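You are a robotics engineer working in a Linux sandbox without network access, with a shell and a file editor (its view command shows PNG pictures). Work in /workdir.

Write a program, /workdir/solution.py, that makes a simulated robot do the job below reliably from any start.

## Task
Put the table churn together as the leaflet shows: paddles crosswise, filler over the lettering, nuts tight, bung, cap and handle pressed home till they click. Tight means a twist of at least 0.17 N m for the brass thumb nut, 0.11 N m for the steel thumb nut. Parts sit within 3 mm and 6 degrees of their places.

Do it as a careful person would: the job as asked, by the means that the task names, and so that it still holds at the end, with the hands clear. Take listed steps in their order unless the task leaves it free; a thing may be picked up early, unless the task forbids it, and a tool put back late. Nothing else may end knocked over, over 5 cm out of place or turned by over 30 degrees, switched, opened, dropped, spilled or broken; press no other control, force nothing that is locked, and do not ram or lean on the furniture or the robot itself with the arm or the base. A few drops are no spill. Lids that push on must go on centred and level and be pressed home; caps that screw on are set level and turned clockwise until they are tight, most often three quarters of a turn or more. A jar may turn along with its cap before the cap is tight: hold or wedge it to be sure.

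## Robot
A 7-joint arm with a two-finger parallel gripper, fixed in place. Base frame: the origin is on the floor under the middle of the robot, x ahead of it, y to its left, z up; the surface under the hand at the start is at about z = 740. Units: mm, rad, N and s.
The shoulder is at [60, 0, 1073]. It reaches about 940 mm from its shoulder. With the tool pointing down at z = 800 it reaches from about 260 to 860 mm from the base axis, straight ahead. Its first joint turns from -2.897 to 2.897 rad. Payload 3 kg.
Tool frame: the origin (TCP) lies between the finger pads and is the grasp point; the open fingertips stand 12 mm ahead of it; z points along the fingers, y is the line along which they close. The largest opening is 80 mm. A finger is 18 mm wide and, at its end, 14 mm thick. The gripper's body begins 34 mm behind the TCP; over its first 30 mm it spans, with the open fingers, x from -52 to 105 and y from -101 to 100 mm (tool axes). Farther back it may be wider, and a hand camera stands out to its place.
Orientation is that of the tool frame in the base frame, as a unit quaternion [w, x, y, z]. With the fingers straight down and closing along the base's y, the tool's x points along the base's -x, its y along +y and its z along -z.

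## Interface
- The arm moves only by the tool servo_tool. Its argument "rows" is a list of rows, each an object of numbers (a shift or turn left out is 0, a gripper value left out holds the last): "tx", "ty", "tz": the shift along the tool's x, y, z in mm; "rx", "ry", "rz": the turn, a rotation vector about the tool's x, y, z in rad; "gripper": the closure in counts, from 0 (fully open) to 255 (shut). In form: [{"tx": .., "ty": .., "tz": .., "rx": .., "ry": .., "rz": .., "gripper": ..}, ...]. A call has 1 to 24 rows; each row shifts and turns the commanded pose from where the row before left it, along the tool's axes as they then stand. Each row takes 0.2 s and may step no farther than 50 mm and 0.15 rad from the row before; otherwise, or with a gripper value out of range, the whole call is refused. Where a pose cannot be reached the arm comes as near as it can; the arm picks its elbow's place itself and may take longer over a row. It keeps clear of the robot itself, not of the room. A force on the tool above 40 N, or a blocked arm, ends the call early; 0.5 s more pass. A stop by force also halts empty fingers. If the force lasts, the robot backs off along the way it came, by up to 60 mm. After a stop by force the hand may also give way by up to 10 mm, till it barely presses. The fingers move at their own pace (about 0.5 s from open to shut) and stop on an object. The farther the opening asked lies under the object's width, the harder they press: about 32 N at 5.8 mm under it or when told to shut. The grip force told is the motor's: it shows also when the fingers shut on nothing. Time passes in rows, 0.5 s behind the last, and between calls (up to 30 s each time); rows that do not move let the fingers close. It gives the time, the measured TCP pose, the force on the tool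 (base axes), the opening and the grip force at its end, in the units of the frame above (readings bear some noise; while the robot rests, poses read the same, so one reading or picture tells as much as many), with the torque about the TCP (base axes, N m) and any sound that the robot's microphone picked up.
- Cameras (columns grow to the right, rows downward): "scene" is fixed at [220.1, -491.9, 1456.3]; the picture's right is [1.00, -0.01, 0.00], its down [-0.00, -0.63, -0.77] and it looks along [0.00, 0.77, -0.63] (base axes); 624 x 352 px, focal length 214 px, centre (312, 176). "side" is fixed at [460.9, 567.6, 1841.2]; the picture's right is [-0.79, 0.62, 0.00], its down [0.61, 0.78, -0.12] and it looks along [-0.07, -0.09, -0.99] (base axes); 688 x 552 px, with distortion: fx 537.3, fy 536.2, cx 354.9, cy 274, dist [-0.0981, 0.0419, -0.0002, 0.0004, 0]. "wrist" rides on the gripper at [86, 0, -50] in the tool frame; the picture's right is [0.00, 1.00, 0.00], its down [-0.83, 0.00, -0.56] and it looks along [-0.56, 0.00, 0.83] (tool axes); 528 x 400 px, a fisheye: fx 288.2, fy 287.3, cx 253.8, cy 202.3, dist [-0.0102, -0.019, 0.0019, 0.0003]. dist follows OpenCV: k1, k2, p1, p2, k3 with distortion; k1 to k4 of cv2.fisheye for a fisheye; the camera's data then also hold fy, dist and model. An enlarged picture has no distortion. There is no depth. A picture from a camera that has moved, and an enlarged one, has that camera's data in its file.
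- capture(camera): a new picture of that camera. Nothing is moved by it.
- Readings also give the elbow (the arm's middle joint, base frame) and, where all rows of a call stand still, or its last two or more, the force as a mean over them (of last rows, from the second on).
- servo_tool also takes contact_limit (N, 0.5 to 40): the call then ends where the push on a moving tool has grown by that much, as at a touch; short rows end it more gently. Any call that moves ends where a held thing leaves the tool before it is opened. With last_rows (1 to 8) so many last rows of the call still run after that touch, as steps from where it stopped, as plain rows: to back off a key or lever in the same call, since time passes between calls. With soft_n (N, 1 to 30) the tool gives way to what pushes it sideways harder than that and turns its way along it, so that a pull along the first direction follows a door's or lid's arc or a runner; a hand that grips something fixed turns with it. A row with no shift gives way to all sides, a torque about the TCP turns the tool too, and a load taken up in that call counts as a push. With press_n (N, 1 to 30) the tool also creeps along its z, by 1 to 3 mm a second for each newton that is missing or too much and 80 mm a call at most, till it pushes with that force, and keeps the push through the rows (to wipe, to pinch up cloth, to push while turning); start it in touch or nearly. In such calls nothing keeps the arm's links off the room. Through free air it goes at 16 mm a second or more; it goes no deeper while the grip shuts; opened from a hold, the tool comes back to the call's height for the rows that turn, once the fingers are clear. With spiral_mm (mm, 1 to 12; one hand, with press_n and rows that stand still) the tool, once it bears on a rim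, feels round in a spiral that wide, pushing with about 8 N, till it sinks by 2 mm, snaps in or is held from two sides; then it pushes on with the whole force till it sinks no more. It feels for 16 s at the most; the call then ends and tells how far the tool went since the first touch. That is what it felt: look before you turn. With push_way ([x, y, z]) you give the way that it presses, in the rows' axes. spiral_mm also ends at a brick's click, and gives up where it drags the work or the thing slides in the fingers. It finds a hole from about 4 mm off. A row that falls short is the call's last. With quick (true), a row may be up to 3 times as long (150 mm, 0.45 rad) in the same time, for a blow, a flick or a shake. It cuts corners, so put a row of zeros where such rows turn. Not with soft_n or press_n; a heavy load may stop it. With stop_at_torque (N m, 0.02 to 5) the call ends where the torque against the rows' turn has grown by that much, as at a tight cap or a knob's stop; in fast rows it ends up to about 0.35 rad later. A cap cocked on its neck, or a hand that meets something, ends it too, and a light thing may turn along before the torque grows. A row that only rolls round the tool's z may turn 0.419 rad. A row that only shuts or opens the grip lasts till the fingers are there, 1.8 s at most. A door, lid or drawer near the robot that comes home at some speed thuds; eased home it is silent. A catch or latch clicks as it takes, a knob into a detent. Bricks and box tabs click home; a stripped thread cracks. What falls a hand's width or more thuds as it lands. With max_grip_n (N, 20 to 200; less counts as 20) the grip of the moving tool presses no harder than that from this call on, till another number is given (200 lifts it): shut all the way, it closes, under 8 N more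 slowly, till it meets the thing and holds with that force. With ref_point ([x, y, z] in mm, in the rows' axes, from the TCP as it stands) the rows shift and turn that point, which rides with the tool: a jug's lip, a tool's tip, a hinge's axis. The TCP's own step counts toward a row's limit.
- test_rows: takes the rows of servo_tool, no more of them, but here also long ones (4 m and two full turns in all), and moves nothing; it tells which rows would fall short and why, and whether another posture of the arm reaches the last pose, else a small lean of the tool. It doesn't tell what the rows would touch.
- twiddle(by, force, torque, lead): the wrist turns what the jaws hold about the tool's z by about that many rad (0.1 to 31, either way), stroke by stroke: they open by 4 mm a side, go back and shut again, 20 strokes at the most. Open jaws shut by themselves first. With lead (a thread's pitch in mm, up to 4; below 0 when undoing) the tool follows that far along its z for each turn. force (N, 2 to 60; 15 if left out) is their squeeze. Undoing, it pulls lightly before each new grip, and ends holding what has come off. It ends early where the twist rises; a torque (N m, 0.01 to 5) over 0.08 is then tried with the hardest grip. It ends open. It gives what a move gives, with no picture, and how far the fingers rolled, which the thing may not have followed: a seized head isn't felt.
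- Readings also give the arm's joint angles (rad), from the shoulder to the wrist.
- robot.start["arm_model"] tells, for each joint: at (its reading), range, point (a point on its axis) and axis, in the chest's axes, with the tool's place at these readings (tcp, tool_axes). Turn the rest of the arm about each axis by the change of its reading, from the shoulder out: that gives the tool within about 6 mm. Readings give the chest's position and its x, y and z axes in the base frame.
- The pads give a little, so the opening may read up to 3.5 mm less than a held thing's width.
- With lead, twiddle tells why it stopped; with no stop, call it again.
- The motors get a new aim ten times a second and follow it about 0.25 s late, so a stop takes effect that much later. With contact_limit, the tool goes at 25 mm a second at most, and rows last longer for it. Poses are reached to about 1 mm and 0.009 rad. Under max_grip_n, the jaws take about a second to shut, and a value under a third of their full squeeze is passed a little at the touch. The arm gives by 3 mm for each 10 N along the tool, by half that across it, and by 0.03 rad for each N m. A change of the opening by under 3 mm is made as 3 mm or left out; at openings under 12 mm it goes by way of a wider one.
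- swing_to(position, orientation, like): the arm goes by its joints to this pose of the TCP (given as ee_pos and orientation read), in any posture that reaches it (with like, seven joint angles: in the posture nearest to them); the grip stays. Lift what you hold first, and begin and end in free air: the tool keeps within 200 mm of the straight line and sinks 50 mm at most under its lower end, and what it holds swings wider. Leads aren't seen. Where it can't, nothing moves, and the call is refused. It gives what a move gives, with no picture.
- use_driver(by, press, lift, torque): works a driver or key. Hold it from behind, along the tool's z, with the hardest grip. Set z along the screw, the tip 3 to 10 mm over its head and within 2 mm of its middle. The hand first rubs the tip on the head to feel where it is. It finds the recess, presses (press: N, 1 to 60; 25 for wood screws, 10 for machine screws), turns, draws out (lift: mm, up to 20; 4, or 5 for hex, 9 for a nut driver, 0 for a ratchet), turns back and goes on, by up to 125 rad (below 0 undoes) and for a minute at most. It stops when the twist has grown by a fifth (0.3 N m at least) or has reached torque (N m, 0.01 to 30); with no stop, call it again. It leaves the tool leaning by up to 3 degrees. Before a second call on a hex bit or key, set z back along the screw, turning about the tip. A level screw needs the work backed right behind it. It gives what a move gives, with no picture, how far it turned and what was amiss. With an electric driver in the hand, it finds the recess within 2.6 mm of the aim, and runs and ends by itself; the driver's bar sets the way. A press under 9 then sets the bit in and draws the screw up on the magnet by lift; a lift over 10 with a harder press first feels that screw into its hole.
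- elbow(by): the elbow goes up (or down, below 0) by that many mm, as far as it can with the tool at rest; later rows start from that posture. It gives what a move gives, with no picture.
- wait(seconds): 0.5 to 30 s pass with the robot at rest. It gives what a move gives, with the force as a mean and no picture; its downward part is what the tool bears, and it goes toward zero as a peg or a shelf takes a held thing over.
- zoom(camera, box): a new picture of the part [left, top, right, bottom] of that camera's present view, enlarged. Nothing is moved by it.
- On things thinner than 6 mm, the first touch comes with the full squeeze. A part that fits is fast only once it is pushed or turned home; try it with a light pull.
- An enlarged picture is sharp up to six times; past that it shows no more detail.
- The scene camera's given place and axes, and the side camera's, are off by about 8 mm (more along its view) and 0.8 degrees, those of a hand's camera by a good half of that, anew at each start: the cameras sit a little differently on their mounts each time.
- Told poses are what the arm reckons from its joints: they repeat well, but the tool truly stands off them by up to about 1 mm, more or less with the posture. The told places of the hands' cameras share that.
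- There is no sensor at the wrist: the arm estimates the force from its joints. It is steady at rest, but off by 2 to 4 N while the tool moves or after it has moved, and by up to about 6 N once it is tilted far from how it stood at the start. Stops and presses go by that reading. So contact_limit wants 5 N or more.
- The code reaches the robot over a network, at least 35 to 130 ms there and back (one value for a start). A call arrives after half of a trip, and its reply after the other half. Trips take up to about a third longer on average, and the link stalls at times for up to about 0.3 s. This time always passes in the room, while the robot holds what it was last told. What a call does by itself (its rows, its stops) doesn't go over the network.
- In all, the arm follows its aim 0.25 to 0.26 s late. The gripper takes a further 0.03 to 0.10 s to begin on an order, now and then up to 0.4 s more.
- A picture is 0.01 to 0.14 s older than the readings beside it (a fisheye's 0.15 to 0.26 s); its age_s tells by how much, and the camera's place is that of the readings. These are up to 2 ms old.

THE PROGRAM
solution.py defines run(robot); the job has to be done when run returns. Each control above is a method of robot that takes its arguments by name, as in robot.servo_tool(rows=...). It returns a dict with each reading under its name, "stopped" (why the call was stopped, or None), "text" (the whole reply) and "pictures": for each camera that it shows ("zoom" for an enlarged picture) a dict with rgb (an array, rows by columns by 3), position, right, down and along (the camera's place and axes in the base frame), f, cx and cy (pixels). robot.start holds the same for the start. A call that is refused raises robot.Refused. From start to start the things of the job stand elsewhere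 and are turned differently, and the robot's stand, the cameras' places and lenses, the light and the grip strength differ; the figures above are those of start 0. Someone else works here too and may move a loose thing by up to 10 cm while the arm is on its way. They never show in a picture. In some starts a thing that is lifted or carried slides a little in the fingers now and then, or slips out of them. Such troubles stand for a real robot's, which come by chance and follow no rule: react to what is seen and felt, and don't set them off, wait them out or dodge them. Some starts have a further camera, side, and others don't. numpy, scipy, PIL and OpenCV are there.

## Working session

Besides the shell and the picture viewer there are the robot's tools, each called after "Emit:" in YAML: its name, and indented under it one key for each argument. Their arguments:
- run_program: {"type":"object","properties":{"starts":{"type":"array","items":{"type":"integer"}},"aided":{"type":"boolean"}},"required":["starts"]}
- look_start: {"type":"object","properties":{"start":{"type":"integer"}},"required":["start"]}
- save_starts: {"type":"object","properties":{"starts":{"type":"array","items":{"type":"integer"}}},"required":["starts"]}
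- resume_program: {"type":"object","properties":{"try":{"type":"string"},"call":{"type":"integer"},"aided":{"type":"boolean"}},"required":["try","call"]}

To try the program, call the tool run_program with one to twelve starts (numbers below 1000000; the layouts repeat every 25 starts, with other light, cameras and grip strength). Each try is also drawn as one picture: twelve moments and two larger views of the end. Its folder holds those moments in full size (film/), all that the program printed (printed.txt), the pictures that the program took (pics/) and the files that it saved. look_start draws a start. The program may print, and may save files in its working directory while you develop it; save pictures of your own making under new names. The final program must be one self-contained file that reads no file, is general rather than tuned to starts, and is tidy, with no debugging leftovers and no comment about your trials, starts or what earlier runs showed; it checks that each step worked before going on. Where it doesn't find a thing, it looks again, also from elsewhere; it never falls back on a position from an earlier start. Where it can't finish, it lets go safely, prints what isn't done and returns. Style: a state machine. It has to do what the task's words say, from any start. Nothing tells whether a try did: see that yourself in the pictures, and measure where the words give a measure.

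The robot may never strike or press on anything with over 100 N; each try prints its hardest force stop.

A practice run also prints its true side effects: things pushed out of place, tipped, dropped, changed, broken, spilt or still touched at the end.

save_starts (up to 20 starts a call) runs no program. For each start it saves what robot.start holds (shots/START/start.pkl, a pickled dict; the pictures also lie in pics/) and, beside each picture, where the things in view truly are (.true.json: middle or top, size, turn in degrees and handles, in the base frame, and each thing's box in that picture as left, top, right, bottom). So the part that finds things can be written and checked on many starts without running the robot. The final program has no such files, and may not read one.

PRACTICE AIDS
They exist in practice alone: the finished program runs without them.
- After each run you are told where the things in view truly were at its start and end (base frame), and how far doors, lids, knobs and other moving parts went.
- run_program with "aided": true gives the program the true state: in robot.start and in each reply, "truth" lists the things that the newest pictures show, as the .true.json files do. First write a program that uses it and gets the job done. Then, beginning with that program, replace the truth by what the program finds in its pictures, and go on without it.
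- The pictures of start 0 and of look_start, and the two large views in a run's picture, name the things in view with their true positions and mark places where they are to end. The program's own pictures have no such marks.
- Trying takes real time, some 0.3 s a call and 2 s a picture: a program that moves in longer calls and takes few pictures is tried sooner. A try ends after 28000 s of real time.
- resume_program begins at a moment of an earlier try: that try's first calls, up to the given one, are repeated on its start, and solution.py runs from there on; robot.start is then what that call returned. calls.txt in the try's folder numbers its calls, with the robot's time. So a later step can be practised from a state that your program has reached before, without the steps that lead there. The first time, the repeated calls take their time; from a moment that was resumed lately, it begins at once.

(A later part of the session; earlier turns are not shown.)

```bash
cd /workdir; cat src/p5_table.py; sed -n 1,300p src/p6_job.py
```

```text
# ---------------------------------------------------------------- what lies on the table

def tints(colours, white):
    """Red over green, green over blue and lightness, as logarithms against the table's colour."""
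    red, green, blue = np.moveaxis(np.log((colours + 8) / (white + 8)), -1, 0)
    return np.stack([red - green, green - blue, green], -1)


def table_white(views):
    pixels = np.vstack([cv2.blur(view.image, (5, 5))[:320:6, ::6].reshape(-1, 3) for view in views])
    return np.median(pixels[pixels[:, 2] > np.percentile(pixels[:, 2], 65)], 0)


def disc(radius):
    return cv2.getStructuringElement(cv2.MORPH_ELLIPSE, (2 * radius + 1,) * 2)


def bare_table(view, white):
    """The mask of the pixels that show the bare table."""
    tint = tints(cv2.GaussianBlur(view.image, (0, 0), 1.0), white)
    slope = np.hypot(*np.gradient(tint[..., 2]))
    marked = (np.hypot(tint[..., 0], tint[..., 1]) > 0.15) | (tint[..., 2] < -0.9) | (slope > 0.035)
    height, width = marked.shape
    coarse = np.stack(np.meshgrid(np.arange(2, width, 4), np.arange(2, height, 4)), -1)
    open_view = view.shows(view.on_level(coarse, TABLE).reshape(-1, 3), margin=0).reshape(coarse.shape[:2])
    open_view = cv2.resize(cv2.erode(np.uint8(open_view), disc(3)), (width, height), interpolation=cv2.INTER_NEAREST)
    plain = open_view & (1 - cv2.morphologyEx(np.uint8(marked), cv2.MORPH_CLOSE, disc(3)))
    _, labels, stats, _ = cv2.connectedComponentsWithStats(plain, connectivity=4)
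    return np.uint8(plain & (stats[labels, cv2.CC_STAT_AREA] > 7000))


class TableMap:
    """A grid over the table: what no view showed bare is covered, till a known thing explains it."""
    CELL, HALF = 2.0, 1100.0

    def __init__(self, views, white):
        bare = np.zeros((int(2 * self.HALF / self.CELL),) * 2, np.uint8)
        for view in views:
            corners = np.float32([(0, 0), (1, 0), (1, 1), (0, 1)]) * np.float32(view.image.shape[1::-1])
            warp = cv2.getPerspectiveTransform(corners, np.float32(self.cells(view.on_level(corners, TABLE + 9))))
            bare |= cv2.warpPerspective(bare_table(view, white), warp, bare.shape, flags=cv2.INTER_NEAREST)
        _, labels = cv2.connectedComponents(bare, connectivity=4)
        self.covered = np.uint8(labels != np.bincount(labels[bare > 0], minlength=2).argmax())

    def cells(self, points):
        return (points[..., :2] - SHOULDER[:2] + self.HALF) / self.CELL

    def cover(self, points, grid=None):
        """Whether the table is covered at each of the points."""
        cells = np.clip(np.round(self.cells(points)).astype(int), 0, len(self.covered) - 1)
        return (self.covered if grid is None else grid)[cells[..., 1], cells[..., 0]] > 0

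    def patches(self, at_edges=False):
        """The points of each covered patch in reach that is small enough to be a part; at_edges adds bumps on larger ones."""
        covered = cv2.morphologyEx(self.covered, cv2.MORPH_OPEN, disc(1))
        if at_edges:
            covered = cv2.morphologyEx(covered & ~cv2.morphologyEx(covered, cv2.MORPH_OPEN, disc(38)), cv2.MORPH_OPEN, disc(3))
        _, labels, stats, _ = cv2.connectedComponentsWithStats(covered, connectivity=4)
        areas, patches = stats[:, cv2.CC_STAT_AREA] * self.CELL ** 2, []
        for label in np.flatnonzero((70 < areas) & (areas < 45000)):
            flat = np.argwhere(labels == label)[:, ::-1] * self.CELL - self.HALF + SHOULDER[:2]
            patches.append(np.c_[flat, np.full(len(flat), TABLE)])
        return sorted((p for p in patches if 250 < distance_out(p.mean(0)) < 960), key=lambda p: bearing(p[0]))

    def explain(self, thing):
        hull = cv2.convexHull(np.round(self.cells(thing.cloud)).astype(np.int32))
        cv2.fillConvexPoly(self.covered, hull, 0)
        cv2.polylines(self.covered, [hull], True, 0, 7)

    def scenery(self):
        """Points over whatever else stands on the table, taken to rise steeply from its front edge."""
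        distances = spaced(300, 1080, 7)
        points = np.array([place_at(a, distances[:, None]) for a in spaced(-np.pi, np.pi, 0.018)])
        grid = self.covered
        for operation, radius in ((cv2.MORPH_OPEN, 2), (cv2.MORPH_CLOSE, 12), (cv2.MORPH_OPEN, 6)):
            grid = cv2.morphologyEx(grid, operation, disc(radius))
        covered = self.cover(points, grid)
        depth = distances - np.maximum.accumulate(np.where(covered, -np.inf, distances), axis=1)
        top = points[covered & (depth < 280)] + np.minimum(10 + 1.4 * depth[covered & (depth < 280)], 270)[:, None] * Z
        return np.vstack([top, points[covered & (depth < 10)] + 5 * Z])


def footprint(thing):
    """The table's cells under a thing."""
    cells = np.unique(np.round(thing.cloud[:, :2] / TableMap.CELL), axis=0)
    return np.c_[cells * TableMap.CELL, np.full(len(cells), TABLE)]


def tint_match(view, kind, frame, white):
    """From 0.6 to 1: how well the colour at that pose suits the kind."""
    points = apply(frame, kind.shape.patch)
    points = points[view.shows(points)]
    if len(points) < 6:
        return 0.6
    tint = tints(np.median(view.colours(view.project(points)[None])[0], 0), white)
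    return 0.6 + 0.4 * np.exp(-0.5 * np.linalg.norm((tint - kind.tint) / (0.25, 0.3, 0.9)) ** 2)


def lettering(view, frame, others):
    """The share of blue on the crock's wall at its -y side, or None if the view doesn't face that."""
    ways = np.array([heading(a - QUARTER) for a in spaced(-0.55, 0.55, 0.015)])
    points = apply(frame, np.vstack([63.2 * ways + z * Z for z in spaced(18, 62, 1)]))
    shown = view.shows(points, [(CROCK.shape, frame), *others])
    if shown.mean() < 0.5 or unit(view.camera[:3, 3] - points.mean(0)) @ frame[:3, 1] > -0.25:
        return None
    colours = view.colours(view.project(points[shown])[None])[0]
    return np.mean(tints(colours, np.median(colours, 0))[:, :2].sum(1) < -0.3)


def on_table(kind, frame):
    """The pose raised or lowered till the part touches the table."""
    return shifted(frame, (TABLE - apply(frame, kind.shape.cloud)[:, 2].min()) * Z)


def resting_poses(kind, place, pitch, roll):
    """The part in that attitude, turned all ways, with its middle over the place."""
    frame = turn(Y, pitch) @ turn(Z, roll)
    frame = on_table(kind, shifted(frame, -apply(frame, kind.shape.middle)))
    count = max(24, round(np.ptp(kind.shape.cloud, axis=0).max() * (0.6 if kind.symmetry < 2 else 1.2)))
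    return [standing(place * (1, 1, 0), a) @ frame for a in (kind.turns(count) if pitch in (0, np.pi) else around(count))]


def freedom(kind, frame):
    """How far a fit may shift and turn a part that rests on the table."""
    if abs(frame[2, 2]) < 0.99:
        return (FREE, FREE, 4.0, 0.12, 0.12, 0.3) if kind is SPINDLE else (FREE, FREE, 1.0, 0.05, 0.05, 0.3)
    return FREE, FREE, 0.5, FIXED, FIXED, 1.0 if kind.symmetry else FIXED


def locate_part(views, kind, starts, reach, spread, others):
    """Like locate, and then tells the part's pose from those that look nearly the same."""
    best = locate(views, kind.shape, starts, reach, spread, others)
    rivals = [locate(views, kind.shape, [best[0] @ change], min(reach, 4), spread, others, count=2) for change in kind.likeness]
    return max([best, *rivals], key=lambda item: item[1])


def recognise(view, kind, patch, white, others, fallen):
    """The best pose of that kind within the patch, and how well edges and colour bear it out."""
    reach = 55 if kind is SPINDLE else 7 + np.sqrt(max(len(patch) * TableMap.CELL ** 2 - 1.5 * kind.area, 0.003 * kind.area))
    attitudes = (ON_HOLDER if kind is SPINDLE else ((0, 0),)) + (kind.falls if fallen or kind is HANDLE else ())
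    starts = [resting_poses(kind, patch.mean(0), *attitude) for attitude in attitudes]
    frame, agreed = max((locate_part([view], kind, poses, reach, freedom(kind, poses[0]), others) for poses in starts),
                        key=lambda item: item[1])
    return frame, agreed * tint_match(view, kind, frame, white)


# ---------------------------------------------------------------- the job

class State(Enum):
    SURVEY = auto()
    STUDY_CROCK = auto()
    NEXT_STEP = auto()
    FIND = auto()
    SHIFT_CHURN = auto()
    RESTAGE = auto()
    PICK = auto()
    MOUNT = auto()
    SECURE = auto()
    CHECK = auto()
    CENTRE_SPINDLE = auto()
    REWORK = auto()
    RECOVER = auto()
    FINISH = auto()
    END = auto()


PLAY = 9.0      # how much wider than a part the fingers open
HOVER = 45.0
ATTEMPTS = 10   # at one step
UPRIGHT = 0.25  # the tilt up to which a part counts as standing


def backed_off(tool, distance):
    return shifted(tool, -distance * tool[:3, 2])


@dataclass
class Grasp:
    tool: np.ndarray
    width: float
    cost: float


def awkwardness(tool):
    return (4 * abs(to_polar(tool)[3] - 0.4) + 0.4 * max(0, stretch(tool) - 670) + 30 * tilt_of(tool @ DOWN) ** 2
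            + 25 * max(0, 0.25 - wrist_angles(tool)[0]))


def top_grips(kind, frame):
    """The tool poses that take a standing part from straight above."""
    return [frame @ turn(Z, a) @ pose((-kind.grip[0], 0, kind.grip[1])) @ DOWN for a in around(kind.grip_turns)]


def pinchings(kind, frame):
    """Grasps in reach with the fingers closing level on enough of the part, and the hand clear of the table."""
    upright = tilt_of(frame) < UPRIGHT
    for pinch in kind.pinches:
        face = apply(frame, pinch.points())
        across = np.cross(Z, frame[:3, 2]) if pinch.axis is None else frame[:3, :3] @ pinch.axis
        if abs(across[2]) > 0.72:
            continue
        play, floor = (spaced(-pinch.play, pinch.play, 0.17), pinch.floor) if upright else ([0], 0)
        yaws = [np.arctan2(across[1], across[0]) + side * QUARTER + a for side in (-1, 1) for a in play]
        for yaw, lean in product(around(36) if np.linalg.norm(across) < 0.2 else yaws, spaced(-0.96, 0.96, 0.08)):
            centred = backed_off(pointing_down(face.mean(0), yaw, lean), 3)
            shoulder = TABLE + floor + TIPS * np.cos(lean) + 9 * abs(np.sin(lean))
            centred[2, 3] += max(0, 2.1 - height_over_table(centred, OPEN), floor and 3 + shoulder - centred[2, 3])
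            if not in_reach(centred):
                continue
            cost = awkwardness(centred)
            for aside in [0] if upright else (0, -3, 3, -6, 6):
                tool = shifted(centred, aside * heading(yaw))
                x, _, z = apply(inverse(tool), face).T
                on_pads = face[(abs(x) < 8.5) & (abs(z - 3) < 8)]
                if len(on_pads) and (hold := np.linalg.norm(np.ptp(on_pads, axis=0))) > 4.5:
                    yield Grasp(tool, pinch.width, cost + 5 * max(0, 10 - hold) + abs(aside))


def righted(kind, frame, closing):
    """The poses nearer to upright that a turn about the fingers' closing axis gives, with their costs."""
    def raised(way, short=0.0):
        angle = np.arctan2(np.cross(way, Z) @ closing, way[2])
        return pose(axes=rotation((angle - np.sign(angle) * min(short, abs(angle))) * closing)) @ frame, 200 * short

    axis = frame[:3, 2]
    if kind is SPINDLE:
        return []
    if abs(axis @ closing) > 0.7:
        return [raised(side * frame[:3, 0]) for side in (-1, 1) if kind is PADDLE and abs(frame[2, 0]) < 0.7]
    if axis[2] < -0.6:
        return [raised(side * np.cross(closing, axis), short) for side in (-1, 1) for short in (0, 0.12, 0.24)]
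    return [raised(axis, short) for short in ((0, 0.08, 0.16) if kind is HANDLE else (0, 0.1, 0.2, 0.3))]


def settled(kind, frame):
    """The pose that a part takes when it is let go on the table."""
    tilt, middle = tilt_of(frame), pose(apply(frame, kind.shape.middle))
    pitch = min([0, *[pitch for pitch, _ in kind.falls]], key=lambda pitch: abs(pitch - tilt))
    return on_table(kind, middle @ turn(unit(np.cross(Z, frame[:3, 2])), pitch - tilt) @ inverse(middle) @ frame)


def room_between(points, cloud):
    return cKDTree(cloud).query(points)[0].min()


def within_reach(crock):
    """Whether the upright hand gets to all seats of a churn that stands in that pose."""
    ends = apply(crock, [(-STUD_X, 0, 0), (STUD_X, 0, 0), (0, -POST_Y, 0), (0, POST_Y, 0)])
    return all(370 < distance_out(end) < 786 for end in ends)


def carry(things, change):
    for thing in things:
        thing.frame = rigid(change @ thing.frame)


def box_round(point, half):
    return point + half * np.array([(a, b, c) for a in (-1, 1) for b in (-1, 1) for c in (-1, 1)])


def outline(shape, frame, margin):
    points = apply(frame, shape.cloud)
    return np.vstack([points + sign * margin * way for way in (X, Y) for sign in (-1, 1)])


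class Job:
    def __init__(self, robot):
        self.arm = Arm(robot)
        self.things = []
        self.scenery = np.zeros((0, 3))
        self.table = self.white = self.pads = None
        self.index = 0          # of the step in hand
        self.part = None        # the thing that this step mounts
        self.held = None        # its pose in the tool frame while it is gripped
        self.grasp = self.landing = None
        self.attempts = self.moves = self.surveys = 0
        self.calibrated = False

    def run(self, state=State.SURVEY):
        while state is not State.END:
            try:
                state = getattr(self, state.name.lower())()
            except Trouble as trouble:
                print(f'{self.step.name}: {trouble}')
                state = State.RECOVER

    # ------------------------------------------------------------ what is known

    @property
    def step(self):
        return STEPS[min(self.index, len(STEPS) - 1)]

    def first(self, kind):
        return next(t for t in self.things if t.kind is kind)

    def on_churn(self, kind):
        return next((t for t in self.things if t.mounted and t.kind is kind), None)

    def churn(self):
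        return [t for t in self.things if t.mounted]

    def on_spindle(self):
        return [t for t in self.churn() if t.kind in (SPINDLE, PADDLE, COLLAR, PINION, CAP)]

    def threaded(self):
        """The spindle, if the step's part goes on it: it passes between the fingers and is no obstacle."""
        return [self.on_churn(SPINDLE)] if self.step.base is SPINDLE else []

    def resting(self, *without):
        return [t for t in self.things if t not in without and (self.held is None or t is not self.part)]

    def cloud(self, *without):
        return np.vstack([self.scenery, *[t.cloud for t in self.resting(*without)]])

    def in_the_way(self, thing):
        """The other things near enough to hide some of this one."""
        return [(t.kind.shape, t.frame) for t in self.resting(thing) if np.linalg.norm(t.place - thing.place) < 250]

    # ------------------------------------------------------------ choosing poses

    def load(self):
        return None if self.held is None else apply(self.held, self.part.kind.shape.cloud)

    def go(self, goal):
        self.arm.travel(goal, self.cloud(), self.load())

    def ranked(self, tools, width, cloud, rise=HOVER, least=2.5):
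        """The grasps that the hand can reach and leave backward without touching anything, best first."""
        grasps = []
        for tool in tools:
            if in_reach(tool) and clearance(tool, width + PLAY, cloud) >= least and in_reach(backed_off(tool, rise)):
                room = min(clearance(backed_off(tool, back), width + PLAY, cloud) for back in spaced(0, rise, 25))
                if room >= least:
                    grasps.append(Grasp(tool, width, awkwardness(tool) + 3 * max(0, 12 - room)))
        return sorted(grasps, key=lambda grasp: grasp.cost)

    def seats(self):
        """The poses in which the step's part may sit on the churn."""
        step = self.step
        base = self.on_churn(step.base).frame
        seat = base @ pose(step.seat)
        if step.kind is PADDLE:
            first = self.on_churn(PADDLE)
            along = yaw_of(first.frame) + QUARTER if first else yaw_of(self.on_churn(CROCK).frame)
            seat = seat @ turn(Z, QUARTER * round((along - yaw_of(base)) / QUARTER))
        if step.kind is WHEEL:
            return [seat @ turn(Z, a - QUARTER) for a in (0.45, 0.6)]
        return [seat @ turn(Z, a) for a in around(step.kind.symmetry or 24)]

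    def mounting_poses(self, held, least=0.5):
        step = self.step
        tools = [standing(seat[:3, 3] + step.proud * Z, yaw_of(seat)) @ inverse(held) for seat in self.seats()]
        return self.ranked(tools, step.kind.width, self.cloud(self.part, *self.threaded()), step.entry - step.seat[2] - step.proud + 10, least)

    def is_free(self, grasp, cloud):
        return bool(self.ranked([grasp.tool], grasp.width, cloud, 25))

    def direct_grasp(self, frame):
        """The best grasp of the part in that pose that also serves to mount it, if there is one."""
        kind, cloud, grasps = self.part.kind, self.cloud(self.part, *self.threaded()), []
        if tilt_of(frame) < UPRIGHT:
            grasps = self.ranked(top_grips(kind, frame), kind.width, cloud)
        elif kind is SPINDLE:
            grasps = [g for g in pinchings(kind, frame) if g.tool[:3, 2] @ frame[:3, 2] < -0.6 and self.is_free(g, cloud)]
            grasps.sort(key=lambda grasp: grasp.cost + 100 * grasp.tool[:3, 2] @ frame[:3, 2])
        return next((grasp for grasp in grasps if self.mounting_poses(inverse(grasp.tool) @ frame, 1.5)), None)

    def free_spots(self):
        """Places in easy reach where the part may be set down, the roomiest first."""
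        shape, ring = self.part.kind.shape, np.array([heading(a) for a in around(16)])
        size = np.linalg.norm(shape.cloud - shape.middle, axis=1).max()
        spots = np.array([place_at(a, r) for a in spaced(-1.3, 2.1, 0.05) for r in spaced(440, 760, 20)])
        spots = spots[~self.table.cover(spots[:, None] + max(65, 0.8 * size) * ring).any(1)]
        rooms = cKDTree(self.cloud(self.part)[:, :2]).query(spots[:, :2])[0] - size
        costs = [abs(distance_out(spot) - 590) + 0.3 * np.linalg.norm(spot - self.part.place) for spot in spots]
        chosen = []
        for spot in spots[np.argsort(costs - 5 * np.minimum(rooms, 80) - 10 * np.minimum(rooms, 0))]:
            if len(chosen) < 10 and all(np.linalg.norm(spot - other) > 40 for other in chosen):
                chosen.append(spot)
        return chosen

    def landings(self, attitude, held, width, spots):
        """Poses on the table in which the hand can leave a part that it holds in that attitude."""
        kind, cloud = self.part.kind, self.cloud(self.part)
        centred = on_table(kind, shifted(attitude, -apply(attitude, kind.shape.middle)))
        for spot in spots:
            tools = [standing((*spot[:2], 3), a) @ centred @ inverse(held) for a in around(16)]
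            tools = [tool for tool in tools if in_reach(tool, least=(0.1, 0.1))]
            ends = (shifted(end.tool @ held, -3 * Z) for end in self.ranked(tools, width, cloud, 25))
            yield from islice((end for end in ends if room_between(apply(end, kind.shape.cloud), cloud) > 10), 0, 8, 2)

    def set_downs(self, frame, spots, right_it):
        """Grasps of the part in that pose, each with a pose on the table to which it brings the part."""
        kind, options, attitudes = self.part.kind, [], {}
        for grasp in pinchings(kind, frame):
            closing, held = tuple(grasp.tool[:3, 1].round(6)), inverse(frame) @ grasp.tool
            if closing not in attitudes:
                choices = righted(kind, frame, np.array(closing)) if right_it else [(frame, 0)]
                attitudes[closing] = [(on_table(kind, attitude), cost) for attitude, cost in choices]
            for attitude, cost in attitudes[closing]:
                tool = attitude @ held
                if tool[2, 2] < -0.5 and height_over_table(tool, OPEN) > -1:
                    options.append((cost + grasp.cost + 30 * tilt_of(tool @ DOWN) ** 2, grasp, attitude))
        options.sort(key=lambda option: option[0])
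        cloud = np.vstack([self.cloud(self.part), apply(frame, kind.shape.cloud)])
        for _, grasp, attitude in islice((option for option in options if self.is_free(option[1], cloud)), 6):
            for end in islice(self.landings(attitude, inverse(grasp.tool) @ frame, grasp.width, spots), 12):
                yield grasp, end

    def plan_restaging(self):
        """A grasp and a new pose on the table, from which the part can be mounted or righted further."""
        spots = self.free_spots()
        for right_it in [True] * int(tilt_of(self.part.frame) > UPRIGHT) + [False]:
            for grasp, end in islice(self.set_downs(self.part.frame, spots, right_it), 24):
                rest = settled(self.part.kind, end)
                if self.direct_grasp(rest) or tilt_of(rest) > 0.5 and next(self.set_downs(rest, spots[:3], True), None):
                    return grasp, end
        return None

    def lug_grasps(self):
        """The free grasps on the churn's two lugs, by which it can be slid over the table."""
        width, height = (26, LID_SEAT + TIPS + 1) if self.on_churn(LID) else (17.6, RIM + 2)
        crock = self.on_churn(CROCK).frame
        tools = [crock @ standing((side * (STUD_X + 1), 0, height), a) @ DOWN for side in (-1, 1) for a in (0, np.pi)]
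        return self.ranked(tools, width, self.cloud())

    def plan_shift(self):
        """A grasp on a lug and the shortest slide that brings the churn into reach and makes room for the part."""
        churn, crock, grasps = self.churn(), self.on_churn(CROCK), self.lug_grasps()
        cloud, inward = self.cloud(*churn), bearing(crock.place) + np.pi
        for length, angle in product((20, 35, 47, 70, 100, 140), sorted(wrapped(around(16)), key=abs)):
            shift, body = length * heading(inward + angle), crock.cloud
            if (not within_reach(shifted(crock.frame, shift)) or self.table.cover(body + 1.3 * shift).mean() > 0.05
                    or min(room_between(body + share * shift, cloud) for share in (0.5, 1)) < 9):
                continue
            carry(churn, pose(shift))
            free = [g for g in grasps if self.ranked([shifted(g.tool, shift)], g.width, self.cloud())]
            helps = free and (self.direct_grasp(self.part.frame) or self.plan_restaging())
            carry(churn, pose(-shift))
            if helps:
                return free[0], shift
        raise Trouble('there is no way to take the part and mount it')

    def look_at(self, points, distance, yaw, slant, others=()):
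        """A picture of the points from the free place nearest to that yaw and slant."""
        arm, cloud, centre = self.arm, self.cloud(), (points.min(0) + points.max(0)) / 2
```

```bash
cd /workdir; sed -n 300,640p src/p6_job.py
```

```text
        arm, cloud, centre = self.arm, self.cloud(), (points.min(0) + points.max(0)) / 2
        wishes = sorted(((abs(wrapped(a)) + 2 * abs(s - slant), yaw + a, s) for a in around(24) for s in (0.1, 0.35, 0.6, 0.9)))
        for _, *angles in wishes:
            tool = arm.viewpoint(centre, distance, *angles)
            eye = (tool @ arm.mount)[:3, 3]
            if (in_reach(tool, EASY_STRETCH, (0.15, 0.5)) and clearance(tool, arm.opening, cloud, self.load()) > 20 and not any(
                    shape.hides(apply(inverse(frame), centre[None]), apply(inverse(frame), eye), 8)[0] for shape, frame in others)):
                self.go(tool)
                return arm.look(points, None if self.held is None else (self.part.kind.shape, self.held))
        raise Trouble('there is no place to look from')

    # ------------------------------------------------------------ taking stock

    def sweep(self, shift):
        """Wide pictures from straight above: a near ring all round, then a far ring over the table."""
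        arm, views = self.arm, []

        def stand(distance, angle):
            return arm.viewpoint(place_at(angle, distance), 400, angle + QUARTER, 0.05)

        def ring(distance, angles):
            for angle in sorted(angles, reverse=bool(bearing(arm.tool[:3, 3]) > np.mean(angles))):
                self.go(stand(distance, angle))
                views.append(arm.look())

        arm.grip(OPEN)
        arm.unwind()
        ring(570, np.linspace(-0.9, 1.8, 6) + shift)
        self.white = table_white(views)
        table = TableMap(views, self.white)
        ring(760, [a for a in spaced(-1.2, 2.0, 0.4) + shift if table.cover(box_round(place_at(a, 650), 60)).mean() < 0.6])
        return views

    def missing(self):
        kinds = [CROCK, HOLDER] + [step.kind for step in STEPS]
        for thing in self.things:
            kinds.remove(thing.kind)
        return kinds

    def identify(self, patches, kinds=None):
        """Looks closely at each patch and shares the kinds out among them: by default all that are missing but the spindle."""
        kinds = kinds or [kind for kind in self.missing() if kind is not SPINDLE]
        known = [(t.kind.shape, t.frame) for t in self.things]
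        frames, scores = {}, np.zeros((len(patches), len(kinds)))
        for row, patch in enumerate(patches):
            area, centre = len(patch) * TableMap.CELL ** 2, patch.mean(0)
            fitting = [kind for kind in dict.fromkeys(kinds) if 0.55 * kind.area - 200 < area < 4 * kind.area + 1500 * self.surveys ** 2]
            if fitting:
                size = max(12 + np.abs(patch - centre).max(), 105 * (SPINDLE in kinds))
                points = box_round(centre + 0.4 * size * Z, np.array([1, 1, 0.5]) * size)
                view = self.look_at(points, 380, bearing(centre) + 0.8, 0.35, known)
            for kind in fitting:
                frame, score = recognise(view, kind, patch, self.white, known, self.surveys > 1)
                if self.surveys > 1 and 0.33 < score < 0.6:
                    frame, score = self.confirm(view, kind, frame, known)
                frames[row, kind], scores[row, [k is kind for k in kinds]] = frame, score
        for row, column in zip(*linear_sum_assignment(scores ** 2, maximize=True)):
            if scores[row, column] > (0.5 if kinds[column] is SPINDLE else 0.36):
                self.things.append(Thing(kinds[column], frames[row, kinds[column]], kinds[column] is CROCK))
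                self.table.explain(self.things[-1])

    def confirm(self, view, kind, frame, known):
        """Fits a doubtful find anew, in its view and in one from another side."""
        other = self.look_at(outline(kind.shape, frame, 25), 340, yaw_of(view.tool @ DOWN) - QUARTER, 0.35, known)
        frame, agreed = locate_part([view, other], kind, [frame], 2, freedom(kind, frame), known)
        return frame, agreed * tint_match(view, kind, frame, self.white)

    def find_spindle(self):
        """Looks for the spindle in its holder, in its bearing and then on the table."""
        holder, crock = self.first(HOLDER), self.on_churn(CROCK)
        for spindle in (Thing(SPINDLE, shifted(holder.frame, HOLDER_FLOOR * Z)), Thing(SPINDLE, shifted(crock.frame, FOOT * Z), True)):
            self.things.append(spindle)
            if not self.calibrated:
                return
            points, yaw = outline(SPINDLE.shape, spindle.frame, 35), bearing(spindle.place) + 0.8 * self.attempts
            if self.measure_spindle(spindle, [self.look_at(points, 270, yaw + a, 0.35) for a in (0, 1.0)]):
                self.part = spindle
                return
            self.things.remove(spindle)
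        self.identify(self.table.patches() + self.table.patches(at_edges=True), [SPINDLE])

    def follow_churn(self):
        """Measures the churn in a picture from above and gives that; if it has been moved, it is first sought from farther up."""
        def seen(half, distance, reach, swing):
            top, yaw = self.on_churn(CROCK).place + RIM * Z, yaw_of(self.arm.tool @ DOWN) + 0.8 * self.attempts
            view = self.look_at(box_round(top, np.array([half, half, 12])), distance, yaw, 0.1)
            return self.measure_churn([view], reach, swing) and view

        view = seen(90, 250, 12, 0.2) or seen(200, 400, 130, QUARTER) and seen(90, 250, 12, 0.2)
        if not view:
            raise Trouble('the churn is not found')
        return view

    # ------------------------------------------------------------ measuring

    def measure_loose(self, thing, views, reach=7.0):
        """Fits a thing that lies near where it was last seen; of several views, the last is the nearest."""
        kind, others = thing.kind, self.in_the_way(thing)
        if kind is SPINDLE and tilt_of(thing.frame) < 0.5:
            return self.measure_spindle(thing, views)
        spread, middle = freedom(kind, thing.frame), standing(apply(thing.frame, kind.shape.middle), 0)
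        starts = [middle @ turn(Z, a) @ inverse(middle) @ thing.frame for a in (spaced(-0.28, 0.28, 0.04) if spread[5] > FIXED else [0])]
        frame, agreed = locate_part(views, kind, starts, reach, spread, others)
        if agreed < SURE and len(views) > 1:
            frame, agreed = locate_part(views[-1:], kind, [frame], 4, spread, others)
        if agreed >= SURE:
            thing.frame = frame
        return agreed >= SURE

    def measure_spindle(self, spindle, views):
        """Fits the spindle, which leans and turns about its foot in holder or bearing."""
        stand, floor = (self.on_churn(CROCK), FOOT) if spindle.mounted else (self.first(HOLDER), HOLDER_FLOOR)
        if not spindle.mounted and not self.measure_loose(stand, views):
            return False
        upright = standing((*stand.place[:2], TABLE + floor), yaw_of(spindle.frame))
        foot = pose(apply(upright, 12 * Z))
        shape, others = SPINDLE.shape, self.in_the_way(spindle)
        frame, agreed = upright, 0.0
        for play in (0.025,) if self.on_churn(LID) else (0.06, 0.14):
            if agreed < SURE + 0.08:
                leans = spaced(-1.2 * play, 1.2 * play, max(0.012, play / 8))
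                starts = [foot @ pose(axes=rotation((a, b, 0))) @ inverse(foot) @ spun(upright, c)
                          for a in leans for b in leans for c in SPINDLE.turns(24)]
                found = locate(views, shape, starts, 1.0, (0.5, 0.5, 0.5, play, play, 1.0), others, count=5, pivot=foot)
                frame, agreed = max((frame, agreed), found, key=lambda item: item[1])
        if agreed >= SURE:
            frame = frame @ turn(Z, -QUARTER * round(yaw_of(inverse(spindle.frame) @ frame) / QUARTER))
            carry(self.on_spindle() if spindle.mounted else [spindle], frame @ inverse(spindle.frame))
        return agreed >= SURE

    def measure_wheel(self, views):
        """Fits the wheel, which turns on its post."""
        wheel = self.on_churn(WHEEL)
        starts = [spun(wheel.frame, a) for a in around(60)]
        frame, agreed = locate_part(views, WHEEL, starts, 1.0, (0.6, 0.6, 0.6, 0.01, 0.01, 1.0), self.in_the_way(wheel))
        if agreed >= SURE:
            wheel.frame = frame
        return agreed >= SURE

    def measure_lean(self, view):
        """Fits the cap in a picture from above, and gives its way back to the lid's middle."""
        cap, middle = self.on_churn(CAP), self.on_churn(LID).place[:2]
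        start = pose((*middle, cap.place[2]))
        frame, agreed = locate([view], CAP.shape, [start], 9, (FREE, FREE, 0.5, 0.001, 0.001, FIXED), self.in_the_way(cap))
        cap.frame = pose((*frame[:2, 3], cap.place[2])) if agreed >= SURE else start
        return start[:3, 3] - cap.place

    def measure_held(self):
        """Fits the part between the fingers."""
        kind, tool = self.part.kind, self.arm.tool
        view = self.arm.look(outline(kind.shape, tool @ self.held, 5))
        tool = view.tool
        prior = tool @ self.held
        starts = [tool @ turn(Y, a) @ self.held for a in (0, -0.06, 0.06, -0.14, 0.14)]
        spin = 0.1 if kind.symmetry else FIXED
        frame, agreed = locate([view], kind.shape, starts, 5.0, (0.6, 0.6, 1.0, 0.015, 0.05, spin), (),
                               (tool[:3, 1], tool[:3, 2]), pivot=tool, prior=prior)
        if agreed >= SURE:
            self.held = inverse(tool) @ frame
        return agreed >= SURE

    def measure_churn(self, views, reach=6.0, swing=0.08):
        """Fits the churn by its lid or crock and moves all that is mounted along with it."""
        body = self.on_churn(LID) or self.on_churn(CROCK)
        place = (*body.place[:2], TABLE + LID_SEAT * (body.kind is LID))
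        starts = [standing(place, yaw_of(body.frame) + a) for a in spaced(-swing, swing, 0.04)]
        frame, agreed = locate(views, body.kind.shape, starts, reach, (FREE, FREE, 0.5, 0.001, 0.001, 1.0), self.in_the_way(body))
        if agreed >= SURE:
            carry(self.churn(), frame @ inverse(body.frame))
        return agreed >= SURE

    # ------------------------------------------------------------ states

    def survey(self):
        """Maps the table and finds each thing that is not known or no longer where it was."""
        views = self.sweep(0.13 * (self.surveys % 3))
        self.surveys += 1
        if not self.calibrated:
            self.pads = pad_view(views)
            calibrate_on_pads(self.pads)
        self.table = TableMap(views, self.white)
        if self.on_churn(CROCK):
            self.follow_churn()
        gone = [t for t in self.things if not t.mounted and self.table.cover(t.cloud).mean() < 0.6]
        self.things = [t for t in self.things if t not in gone]
        for thing in self.things:
            self.table.explain(thing)
        self.identify([patch for patch in self.table.patches()[::-1] if len(patch) > 1000])
        self.identify(self.table.patches() + [footprint(t) for t in gone if not self.table.cover(t.cloud).any()])
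        self.identify(self.table.patches(at_edges=True)[::-1])
        self.scenery = self.table.scenery()
        if self.missing() == [SPINDLE]:
            self.find_spindle()
        if self.missing():
            raise Trouble(f'not found: {", ".join(kind.name for kind in self.missing())}')
        if not self.calibrated:
            return State.STUDY_CROCK
        return State.SECURE if self.part in self.churn() else State.FIND

    def study_crock(self):
        """Calibrates the camera on the fingers and the crock, and finds the side with the lettering."""
        arm, crock = self.arm, self.on_churn(CROCK)
        near = yaw_of(crock.frame) + QUARTER
        near += np.pi * (abs(wrapped(near - bearing(crock.place))) > QUARTER)
        points = outline(CROCK.shape, crock.frame, 8)
        views = [self.look_at(points, 255, near + a, slant) for a, slant in ((0, 0.9), (1.9, 0.6), (-1.9, 0.1))]
        starts = [spun(crock.frame, a) for a in np.linspace(-0.1, 0.1, 5)]
        frame, _ = locate(views[-1:], CROCK.shape, starts, 14, others=self.in_the_way(crock))
        crock.frame, agreed = calibrate(views, self.pads, CROCK.shape, frame)
        if agreed < SURE:
            raise Trouble('the crock is not where it was seen')
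        sides = [crock.frame, spun(crock.frame, np.pi)]
        blue = [max([share for view in views if (share := lettering(view, side, self.in_the_way(crock))) is not None],
                    default=None) for side in sides]
        if blue == [None, None]:
            raise Trouble("the crock's sides are not seen")
        crock.frame = sides[np.argmax([0.03 if share is None else share for share in blue])]
        self.calibrated = True
        return State.NEXT_STEP

    def next_step(self):
        if self.index == len(STEPS):
            return State.FINISH
        self.attempts, self.moves, self.part = 0, 0, None
        return State.FIND

    def find(self):
        """Chooses the part, and how to take it: at once, after setting it down anew or after sliding the churn."""
        self.part = min((t for t in self.things if t.kind is self.step.kind and not t.mounted), key=lambda t: distance_out(t.place))
        self.moves += 1
        if self.moves > 16:
            print(f'{self.step.name}: the part does not come to stand well')
            return State.FINISH
        if not within_reach(self.on_churn(CROCK).frame):
            return State.SHIFT_CHURN
        self.grasp = self.direct_grasp(self.part.frame)
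        if self.grasp:
            return State.PICK
        self.grasp, self.landing = self.plan_restaging() or (None, None)
        return State.RESTAGE if self.grasp else State.SHIFT_CHURN

    def close_on(self, grasp):
        """Moves in along the fingers and shuts them."""
        arm = self.arm
        arm.move(backed_off(grasp.tool, 25), rest=1)
        arm.move(grasp.tool, speed=8)
        reached = arm.tool
        arm.grip(0)
        if not -4 < arm.opening - grasp.width < 1.5:
            raise Trouble(f'the fingers closed to {arm.opening} mm')
        return reached

    def shift_churn(self):
        """Slides the churn by a lug."""
        arm = self.arm
        self.follow_churn()
        self.grasp, shift = self.plan_shift()
        arm.grip(self.grasp.width + PLAY)
        self.go(backed_off(self.grasp.tool, HOVER))
        self.close_on(self.grasp)
        arm.move(shifted(arm.tool, shift), speed=4)
        carry(self.churn(), pose(shift))
        arm.grip(self.grasp.width + PLAY)
        arm.move(backed_off(arm.tool, HOVER), speed=10, rest=0)
        self.follow_churn()
        return State.FIND

    def take(self):
        """Measures the part, a lying one from above too, and grips and lifts it, unless it lies the other way round."""
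        part, arm, grasp, before = self.part, self.arm, self.grasp, self.part.frame
        points = outline(part.kind.shape, before, 35 if part.kind is SPINDLE else 10)
        arm.grip(grasp.width + PLAY)
        views = [self.look_at(points, 300, yaw_of(grasp.tool @ DOWN), 0.1, self.in_the_way(part))] if tilt_of(before) > 0.5 else []
        self.go(shifted(backed_off(grasp.tool, 25), (HOVER - 25) * Z))
        if not self.measure_loose(part, [*views, arm.look(points)]):
            raise Trouble('the part is not where it was seen')
        if gap(before, part.frame)[1] > 1:
            return False
        tool = part.frame @ inverse(before) @ grasp.tool
        if part.kind is not SPINDLE or tilt_of(before) > 0.5:
            tool = spun(pose((*tool[:2, 3], grasp.tool[2, 3]), grasp.tool[:3, :3]), yaw_of(part.frame @ inverse(before)))
        self.held = inverse(self.close_on(Grasp(tool, grasp.width, 0))) @ part.frame
        self.lift()
        return True

    def at_churn(self):
        """Whether the held part is on the churn or just over it."""
        offset = (self.arm.tool @ self.held)[:3, 3] - self.on_churn(CROCK).place
        return np.hypot(*offset[:2]) < 95 and offset[2] < FOOT + SPINDLE_LENGTH

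    def churn_stands(self):
        """Whether one picture from where the hand is shows the churn standing on the table."""
        points = box_round(self.on_churn(CROCK).place + RIM * Z, np.array([70, 70, 20]))
        return self.measure_churn([self.arm.look(points, (self.part.kind.shape, self.held))])

    def lift(self):
        """Lifts the held part a little; one that sticks or brings the churn along is left where it was."""
        arm, part, start, at_churn = self.arm, self.part, self.arm.tool, self.at_churn()
        way = (start @ self.held)[:3, 2] if tilt_of(start @ self.held) < UPRIGHT else Z
        watched = at_churn and self.churn_stands()
        if arm.feel(shifted(start, 30 * way), 12, 3) or watched and not self.churn_stands():
            arm.feel(start, 28, 1.5)
            self.let_go()
            if at_churn:
                self.note_mounted(part.frame)
            raise Trouble('the part is stuck')

    def put_down(self, end):
        """Sets the held part on the table in that pose and backs off."""
        arm, part = self.arm, self.part
        self.go(shifted(end @ inverse(self.held), 30 * Z))
        if self.measure_held() and part.kind.symmetry == 0:
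            end = end @ turn(Z, yaw_of(inverse(end) @ arm.tool @ self.held))
        tool = end @ inverse(self.held)
        arm.move(shifted(tool, max(8, 5 - height_over_table(tool, arm.opening)) * Z), speed=10)
        arm.feel(shifted(tool, -6 * Z), 5)
        arm.move(shifted(arm.tool, 1.2 * Z), rest=2)
        self.let_go()
        part.frame = settled(part.kind, part.frame)
        arm.move(backed_off(arm.tool, 25), speed=8, rest=0)
        arm.move(shifted(arm.tool, 30 * Z), rest=0)

    def put_back(self):
        """Sets the held part down as it was taken up, on a free spot."""
        end = next(self.landings(self.part.frame, self.held, self.grasp.width, self.free_spots()[self.attempts % 4:]), None)
        if end is None:
            raise Trouble('there is no room to set the part down')
        self.put_down(end)

    def lower_here(self):
        """Lets go of the held part where it first touches on its way straight down."""
        self.arm.feel(shifted(self.arm.tool, -height_over_table(self.arm.tool, OPEN) * Z), 5, 2)
        self.let_go()

    def restage(self):
        """Sets the part down again, nearer to upright or in easier reach."""
        if self.take():
            self.put_down(self.landing)
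        return State.FIND

    def pick(self):
```

```bash
cd /workdir; sed -n 640,960p src/p6_job.py
```

```text
    def pick(self):
        return State.MOUNT if self.take() else State.FIND

    def sight(self, tool):
        """Measures the held part and its seat from both sides of the pose from which it will go on."""
        step, arm, views = self.step, self.arm, []
        base = self.on_churn(step.base)
        peg = apply(base.frame, (*step.seat[:2], step.entry))
        body = self.on_churn(LID) or self.on_churn(CROCK)
        height = peg[2] + 18 - (tool @ self.held)[2, 3]
        if step.kind is SPINDLE:
            height += 95
        back, aside = (75, 50) if step.kind is LID else (0, 30)
        stands = [shifted(tool, height * Z + tool[:3, :3] @ (-back, side * aside, 0)) for side in (-1, 1)]
        stands.sort(key=lambda stand: gap(stand, arm.tool)[0])
        for stand in stands:
            while clearance(stand, arm.opening, self.cloud(), self.load()) < 13:
                stand = shifted(stand, 5 * Z)
            self.go(drawn_in(stand, FULL_STRETCH))
            if views and not self.measure_held():
                raise Trouble('the part is not seen between the fingers')
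            top = apply(body.frame, (0, 0, RIM if body.kind is CROCK else BAR_TOP))
            views.append(arm.look(np.vstack([box_round(peg, 22), box_round(top, (50, 50, 5))]), (step.kind.shape, self.held)))
        if not self.measure_churn(views):
            raise Trouble('the churn is not where it was seen')
        if step.base is SPINDLE and not self.measure_spindle(base, views):
            raise Trouble('the spindle is not seen')
        if step.kind is LID:
            self.measure_spindle(self.on_churn(SPINDLE), views)
        if step.base is WHEEL and not self.measure_wheel(views):
            raise Trouble('the wheel is not seen')
        return views

    def way_in(self, views):
        """The part's poses from just over its peg or hole to where the fingers leave it."""
        step, now, spindle = self.step, self.arm.tool @ self.held, self.on_churn(SPINDLE)
        seat = min(self.seats(), key=lambda frame: gap(frame, now)[1])
        seat = standing(seat[:3, 3], yaw_of(seat if step.kind.symmetry else now))
        rise = (step.entry - step.seat[2]) * Z
        if step.kind is BRASS_NUT:
            lid = [(LID.shape, self.on_churn(LID).frame)]
            seat = shifted(fit(views, STUD, shifted(seat, rise), (0.6, 0.6, FIXED, FIXED, FIXED, FIXED), lid)[0], -rise)
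        first, last = shifted(seat, rise + 3 * Z), shifted(seat, step.proud * Z)
        if step.base is SPINDLE or step.kind is LID:
            first[:2, 3] = apply(spindle.frame, SPINDLE_LENGTH * Z)[:2]
            last[:2, 3] = (self.on_churn(LID) or self.on_churn(CROCK)).place[:2]
        if spindle is None or self.on_churn(LID):
            return [first, last]
        return [first, shifted(first, -13 * Z), pose((*last[:2, 3], first[2, 3] - 13), last[:3, :3]), last]

    def insert(self, last):
        """Feels down to that pose; where the hand bears too high, it pushes harder and then feels round for the hole."""
        arm, slides, firmly = self.arm, self.step.finish is Finish.SLIDE, False
        for _ in range(10 if self.step.kind is WHEEL else 6):
            arm.feel(shifted(last, (0 if slides else -7) * Z), 13 if firmly else 7)
            proud = arm.tool[2, 3] - last[2, 3]
            if proud < -4 and not arm.clicks:
                raise Trouble('the part does not bear on its seat')
            if proud < 3:
                return
            if self.step.kind is WHEEL and proud < 10:
                last, firmly = spun(last, 0.035), False
                arm.move(spun(shifted(arm.tool, 4 * Z), 0.035), speed=3)
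                continue
            if firmly:
                arm.call('servo_tool', rows=[{}] * 3, press_n=8.0, spiral_mm=4.0, push_way=(-arm.tool[2, :3]).tolist())
                if arm.tool[2, 3] - last[2, 3] < 3:
                    return
                last = pose((*arm.tool[:2, 3], last[2, 3]), last[:3, :3])
            firmly = not firmly
        raise Trouble('the part does not go on')

    def mount(self):
        """Puts the part on its peg or into its hole; a leaning spindle is caught by its tip and drawn upright first."""
        step, arm = self.step, self.arm
        tools = self.mounting_poses(self.held)
        if not tools:
            raise Trouble('the seat is out of reach')
        way = self.way_in(self.sight(tools[0].tool))
        first, *between, last = (frame @ inverse(self.held) for frame in way)
        arm.move(shifted(first, max(arm.tool[2, 3] - first[2, 3], 10) * Z), rest=1)
        arm.move(shifted(first, 6 * Z), speed=12)
        arm.move(first, speed=4)
        if any(arm.feel(tool) for tool in between):
            raise Trouble("the part misses the spindle's tip")
        arm.clicks = 0
        self.insert(last)
        if step.finish is Finish.PRESS:
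            arm.push()
        if step.kind is CAP:
            arm.move(pose((*last[:2, 3], arm.tool[2, 3]), last[:3, :3]), speed=2)
        self.let_go()
        self.note_mounted(way[-1])
        arm.rise(step.entry - step.seat[2] - step.proud + 25)
        return State.SECURE

    def note_mounted(self, frame):
        """Takes the part to be on the seat nearest to that pose; the lid stands the spindle upright."""
        part, spindle = self.part, self.on_churn(SPINDLE)
        if part.kind is LID:
            carry(self.on_spindle(), standing((*frame[:2, 3], spindle.place[2]), yaw_of(spindle.frame)) @ inverse(spindle.frame))
        part.frame = min(self.seats(), key=lambda seat: gap(seat, frame)[1])
        part.mounted, part.slack = True, self.step.proud - 1.2

    def let_go(self):
        self.part.frame = self.arm.tool @ self.held
        self.held = None
        self.arm.grip(self.grasp.width + PLAY)

    def stroke(self, nut):
        """The tool poses along the longest clockwise turn that the open fingers can make round the nut."""
        height = max(nut.place[2] + 4.5, self.on_churn(LID).place[2] + BAR_TOP + 4) + TIPS
        cloud, runs = self.cloud(nut), [[]]
        for twist in np.arange(3.3, -1.8, -0.1):
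            tool = pointing_down((*nut.place[:2], height), bearing(nut.place) + twist)
            free = in_reach(tool) and clearance(tool, nut.kind.width + 14, cloud) > 3
            runs.append(runs[-1][-20:] + [tool] if free else [])
        best = max(runs, key=lambda run: 30 * len(run) - sum(awkwardness(tool) for tool in run) / 10)
        if len(best) < 4:
            raise Trouble('there is no room to turn the nut')
        return best

    def reach_round(self, nut):
        """Brings the open fingers round the nut where it is now; gives the pose at which a stroke starts, and its angle."""
        self.follow_churn()
        arm, tools = self.arm, self.stroke(nut)
        start, inward = tools[0], self.on_churn(LID).place - nut.place
        entry = max(tools, key=lambda tool: abs(tool[:3, 1] @ inward)) if nut.kind is BRASS_NUT else start
        arm.grip(nut.kind.width + NUT_PLAY)
        self.go(shifted(entry, 30 * Z))
        arm.move(entry, speed=8)
        if nut.kind is BRASS_NUT:
            if not arm.feel(shifted(entry, -8 * Z), 5, 0.6):
                raise Trouble("the lid's bar is not felt")
            start = shifted(start, (arm.tool[2, 3] + 0.9 - start[2, 3]) * Z)
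            arm.move(pose(start[:3, 3], entry[:3, :3]))
        return start, 0.1 * (len(tools) - 1)

    def screw(self, nut, torque):
        """Spins the nut down till it nearly bears and, given a torque, turns it tighter than that."""
        arm, (start, sweep) = self.arm, self.reach_round(nut)
        while nut.slack > sweep / (4 * np.pi):
            nut.slack -= sweep / (2 * np.pi)
            arm.spin(start, sweep, nut.kind.width)
        arm.grip(nut.kind.width + NUT_PLAY)
        if torque:
            self.tighten(nut, start, sweep, torque)
        arm.rise(30)

    def tighten(self, nut, start, sweep, torque):
        """Strokes till the twist passes the torque, then one harder; a hand that is drawn aside is set anew."""
        for _ in range(round(2 * np.pi * 4 / sweep)):
            tight = self.twist(nut, start, sweep, 1.15 * torque)
            if gap(self.arm.tool, start)[0] > 4:
                self.arm.rise(30)
                start, sweep = self.reach_round(nut)
            if tight:
                self.twist(nut, start, sweep, 1.45 * torque)
                return
        raise Trouble('the nut does not get tight')

    def twist(self, nut, start, sweep, torque):
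        """One stroke on a nut that may get tight; tells whether the twist rose to the torque."""
        self.arm.follow(straight(self.arm.tool, start))
        stopped = self.arm.call('twiddle', by=sweep, force=25.0, torque=torque, lead=0.05)['stopped']
        if stopped and 'torque asked' not in stopped:
            raise Trouble(f'the nut was not turned: {stopped}')
        if self.arm.opening < nut.kind.width:
            raise Trouble('the nut is not between the fingers')
        return bool(stopped)

    def press(self, part):
        """Pushes on the top of a part that has not clicked in the grip, with the shut fingertips."""
        arm, top = self.arm, apply(part.frame, part.kind.shape.high[2] * Z) + TIPS * Z
        tools = self.ranked([pointing_down(top, a) for a in around(24)], -PLAY, self.cloud(part))
        if not tools:
            raise Trouble('there is no room to press the part')
        tool = min(tools, key=lambda grasp: grasp.cost + 5 * gap(grasp.tool, arm.tool)[1]).tool
        self.go(shifted(tool, 30 * Z))
        arm.grip(0)
        arm.move(shifted(tool, (self.step.entry - self.step.seat[2] + 3) * Z), speed=8)
        arm.feel(shifted(tool, -5 * Z), 5)
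        arm.push()
        arm.move(shifted(tool, 30 * Z), speed=6, rest=0)
        if not arm.clicks:
            raise Trouble('the part has not clicked')

    def fellows(self):
        """The step's part, then the mounted one of the same kind if there is one."""
        return [self.part] + [t for t in self.churn() if t.kind is self.part.kind and t is not self.part]

    def secure(self):
        step = self.step
        if step.finish is Finish.PRESS and not self.arm.clicks:
            self.follow_churn()
            self.press(self.part)
        if step.finish in (Finish.RUN_DOWN, Finish.TIGHTEN):
            for nut in self.fellows():
                self.screw(nut, step.torque)
        return State.CHECK

    def inspect(self, thing, yaw):
        """The pose in which a mounted thing is seen from two sides near its place, or None."""
        kind, spindle, covered = thing.kind, self.on_churn(SPINDLE), self.on_churn(LID)
        points = outline(kind.shape, thing.frame, 14)
        if not covered:
            points = np.vstack([points, outline(SPINDLE.shape, spindle.frame, 14)])
        distance = 150 + 0.8 * np.ptp(points, axis=0).max()
        views = [self.look_at(points, distance, yaw + a, 0.6 if covered else 0.35) for a in (0, 1.0)]
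        if not covered and not self.measure_spindle(spindle, views):
            return None
        if kind is SPINDLE:
            return thing.frame
        starts = [thing.frame @ standing(h * Z, a) for h in (0, 2, 4, 7, -2) for a in (spaced(-0.3, 0.3, 0.06) if kind.symmetry else [0])]
        frame, agreed = locate(views, kind.shape, starts, 3, (2, 2, 3, 0.03, 0.03, 0.3 if kind.symmetry else FIXED), self.in_the_way(thing))
        return frame if agreed >= SURE else None

    def examine(self, thing):
        """Where the thing is seen near its place, if at all, and whether it sits there; in doubt it looks from other sides."""
        yaw, seen = yaw_of(self.arm.tool @ DOWN) + 0.8 * self.attempts, None
        allowed = 6 if self.step.finish is Finish.PRESS and self.arm.clicks else 3
        for side in (0, 2.1, -2.1):
            if (frame := self.inspect(thing, yaw + side)) is not None:
                seen, error = frame, inverse(thing.frame) @ frame
                turned = abs(yaw_of(error)) if thing.kind in (PADDLE, LID) else 0
                if np.linalg.norm(error[:3, 3]) < allowed and max(tilt_of(error), turned) < 0.1:
                    return seen, True
        return seen, False

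    def check(self):
        """Goes on only if the spindle is seen upright, and the part, with its fellow if it has one, at its place."""
        view = self.follow_churn()
        if self.on_churn(CAP) and np.linalg.norm(self.measure_lean(view)) > 2.8:
            return State.CENTRE_SPINDLE
        for thing in self.fellows():
            seen, seated = self.examine(thing)
            if not seated:
                raise Trouble(f'the {thing.kind.name} is not seen at its place')
            if thing.kind is WHEEL:
                thing.frame = seen
        self.index += 1
        return State.NEXT_STEP

    def centre_spindle(self):
        """Draws a spindle that has been pushed aside upright by its cap, turning it by half a tooth to mesh the gears."""
        arm, cap = self.arm, self.on_churn(CAP)
        self.attempts += 1
        grasps = self.ranked(top_grips(CAP, cap.frame), CAP.width, self.cloud(cap, self.on_churn(SPINDLE)))
        if not grasps or self.attempts > ATTEMPTS:
            raise Trouble('the spindle leans')
        arm.grip(CAP.width + PLAY)
        self.go(backed_off(grasps[0].tool, HOVER))
        self.close_on(grasps[0])
        arm.move(spun(pose((*self.on_churn(LID).place[:2], arm.tool[2, 3]), arm.tool[:3, :3]), np.pi / 12), speed=1)
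        arm.grip(CAP.width + PLAY)
        arm.rise(HOVER)
        return State.CHECK

    def rework(self):
        """For a part left on the churn: secures it again, takes it off again, or looks for it on the table."""
        part, finish = self.part, self.step.finish
        self.follow_churn()
        seen, seated = self.examine(part)
        if seen is None:
            self.things.remove(part)
            return State.SURVEY
        if seated or finish in (Finish.RUN_DOWN, Finish.TIGHTEN) or finish is Finish.PRESS and self.attempts % 3:
            return State.SECURE
        part.frame, part.mounted = seen, False
        return State.FIND

    def get_clear(self):
        """Lifts the hand, with the part if the fingers still hold it, and else with them open."""
        arm = self.arm
        arm.call('wait', seconds=1.5)
        if self.held is None or abs(arm.opening - self.grasp.width) > 5:
            self.held = None
            arm.grip(max(arm.opening, self.grasp.width + PLAY if self.grasp else 0))
        elif self.at_churn():
            self.lift()
        arm.move(drawn_in(shifted(arm.tool, np.clip(TABLE + 260 - arm.tool[2, 3], 0, 100) * Z), FULL_STRETCH), speed=10, rest=0)

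    def recover(self):
        """Gets the hand clear and empty, then tries again with the part where it is, or looks for it anew."""
        self.attempts += 1
        if self.attempts > ATTEMPTS:
            return State.FINISH
        self.get_clear()
        part = self.part
        if self.held is not None:
            if part.kind is not SPINDLE or tilt_of(part.frame) > 0.5:
                self.put_back()
            self.follow_churn()
            return State.FIND if self.held is None else State.MOUNT
        if part and part.mounted and part not in self.things and part.kind in self.missing():
            self.things.append(part)
        if part in self.things and part.mounted:
            return State.REWORK
        if part in self.things:
            self.things.remove(part)
        return State.SURVEY

    def finish(self):
        """Leaves the hand empty and clear of everything, and tells what is not done."""
        for action in (self.put_back, self.lower_here):
            with suppress(Trouble):
                self.get_clear()
            with suppress(Trouble):
                if self.held is not None:
                    action()
        with suppress(Trouble):
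            self.get_clear()
        undone = [step.name for step in STEPS[self.index:]]
        print(f'Not done: {", ".join(undone)}.' if undone else 'The churn is put together.')
        return State.END


def run(robot):
    Job(robot).run()
```

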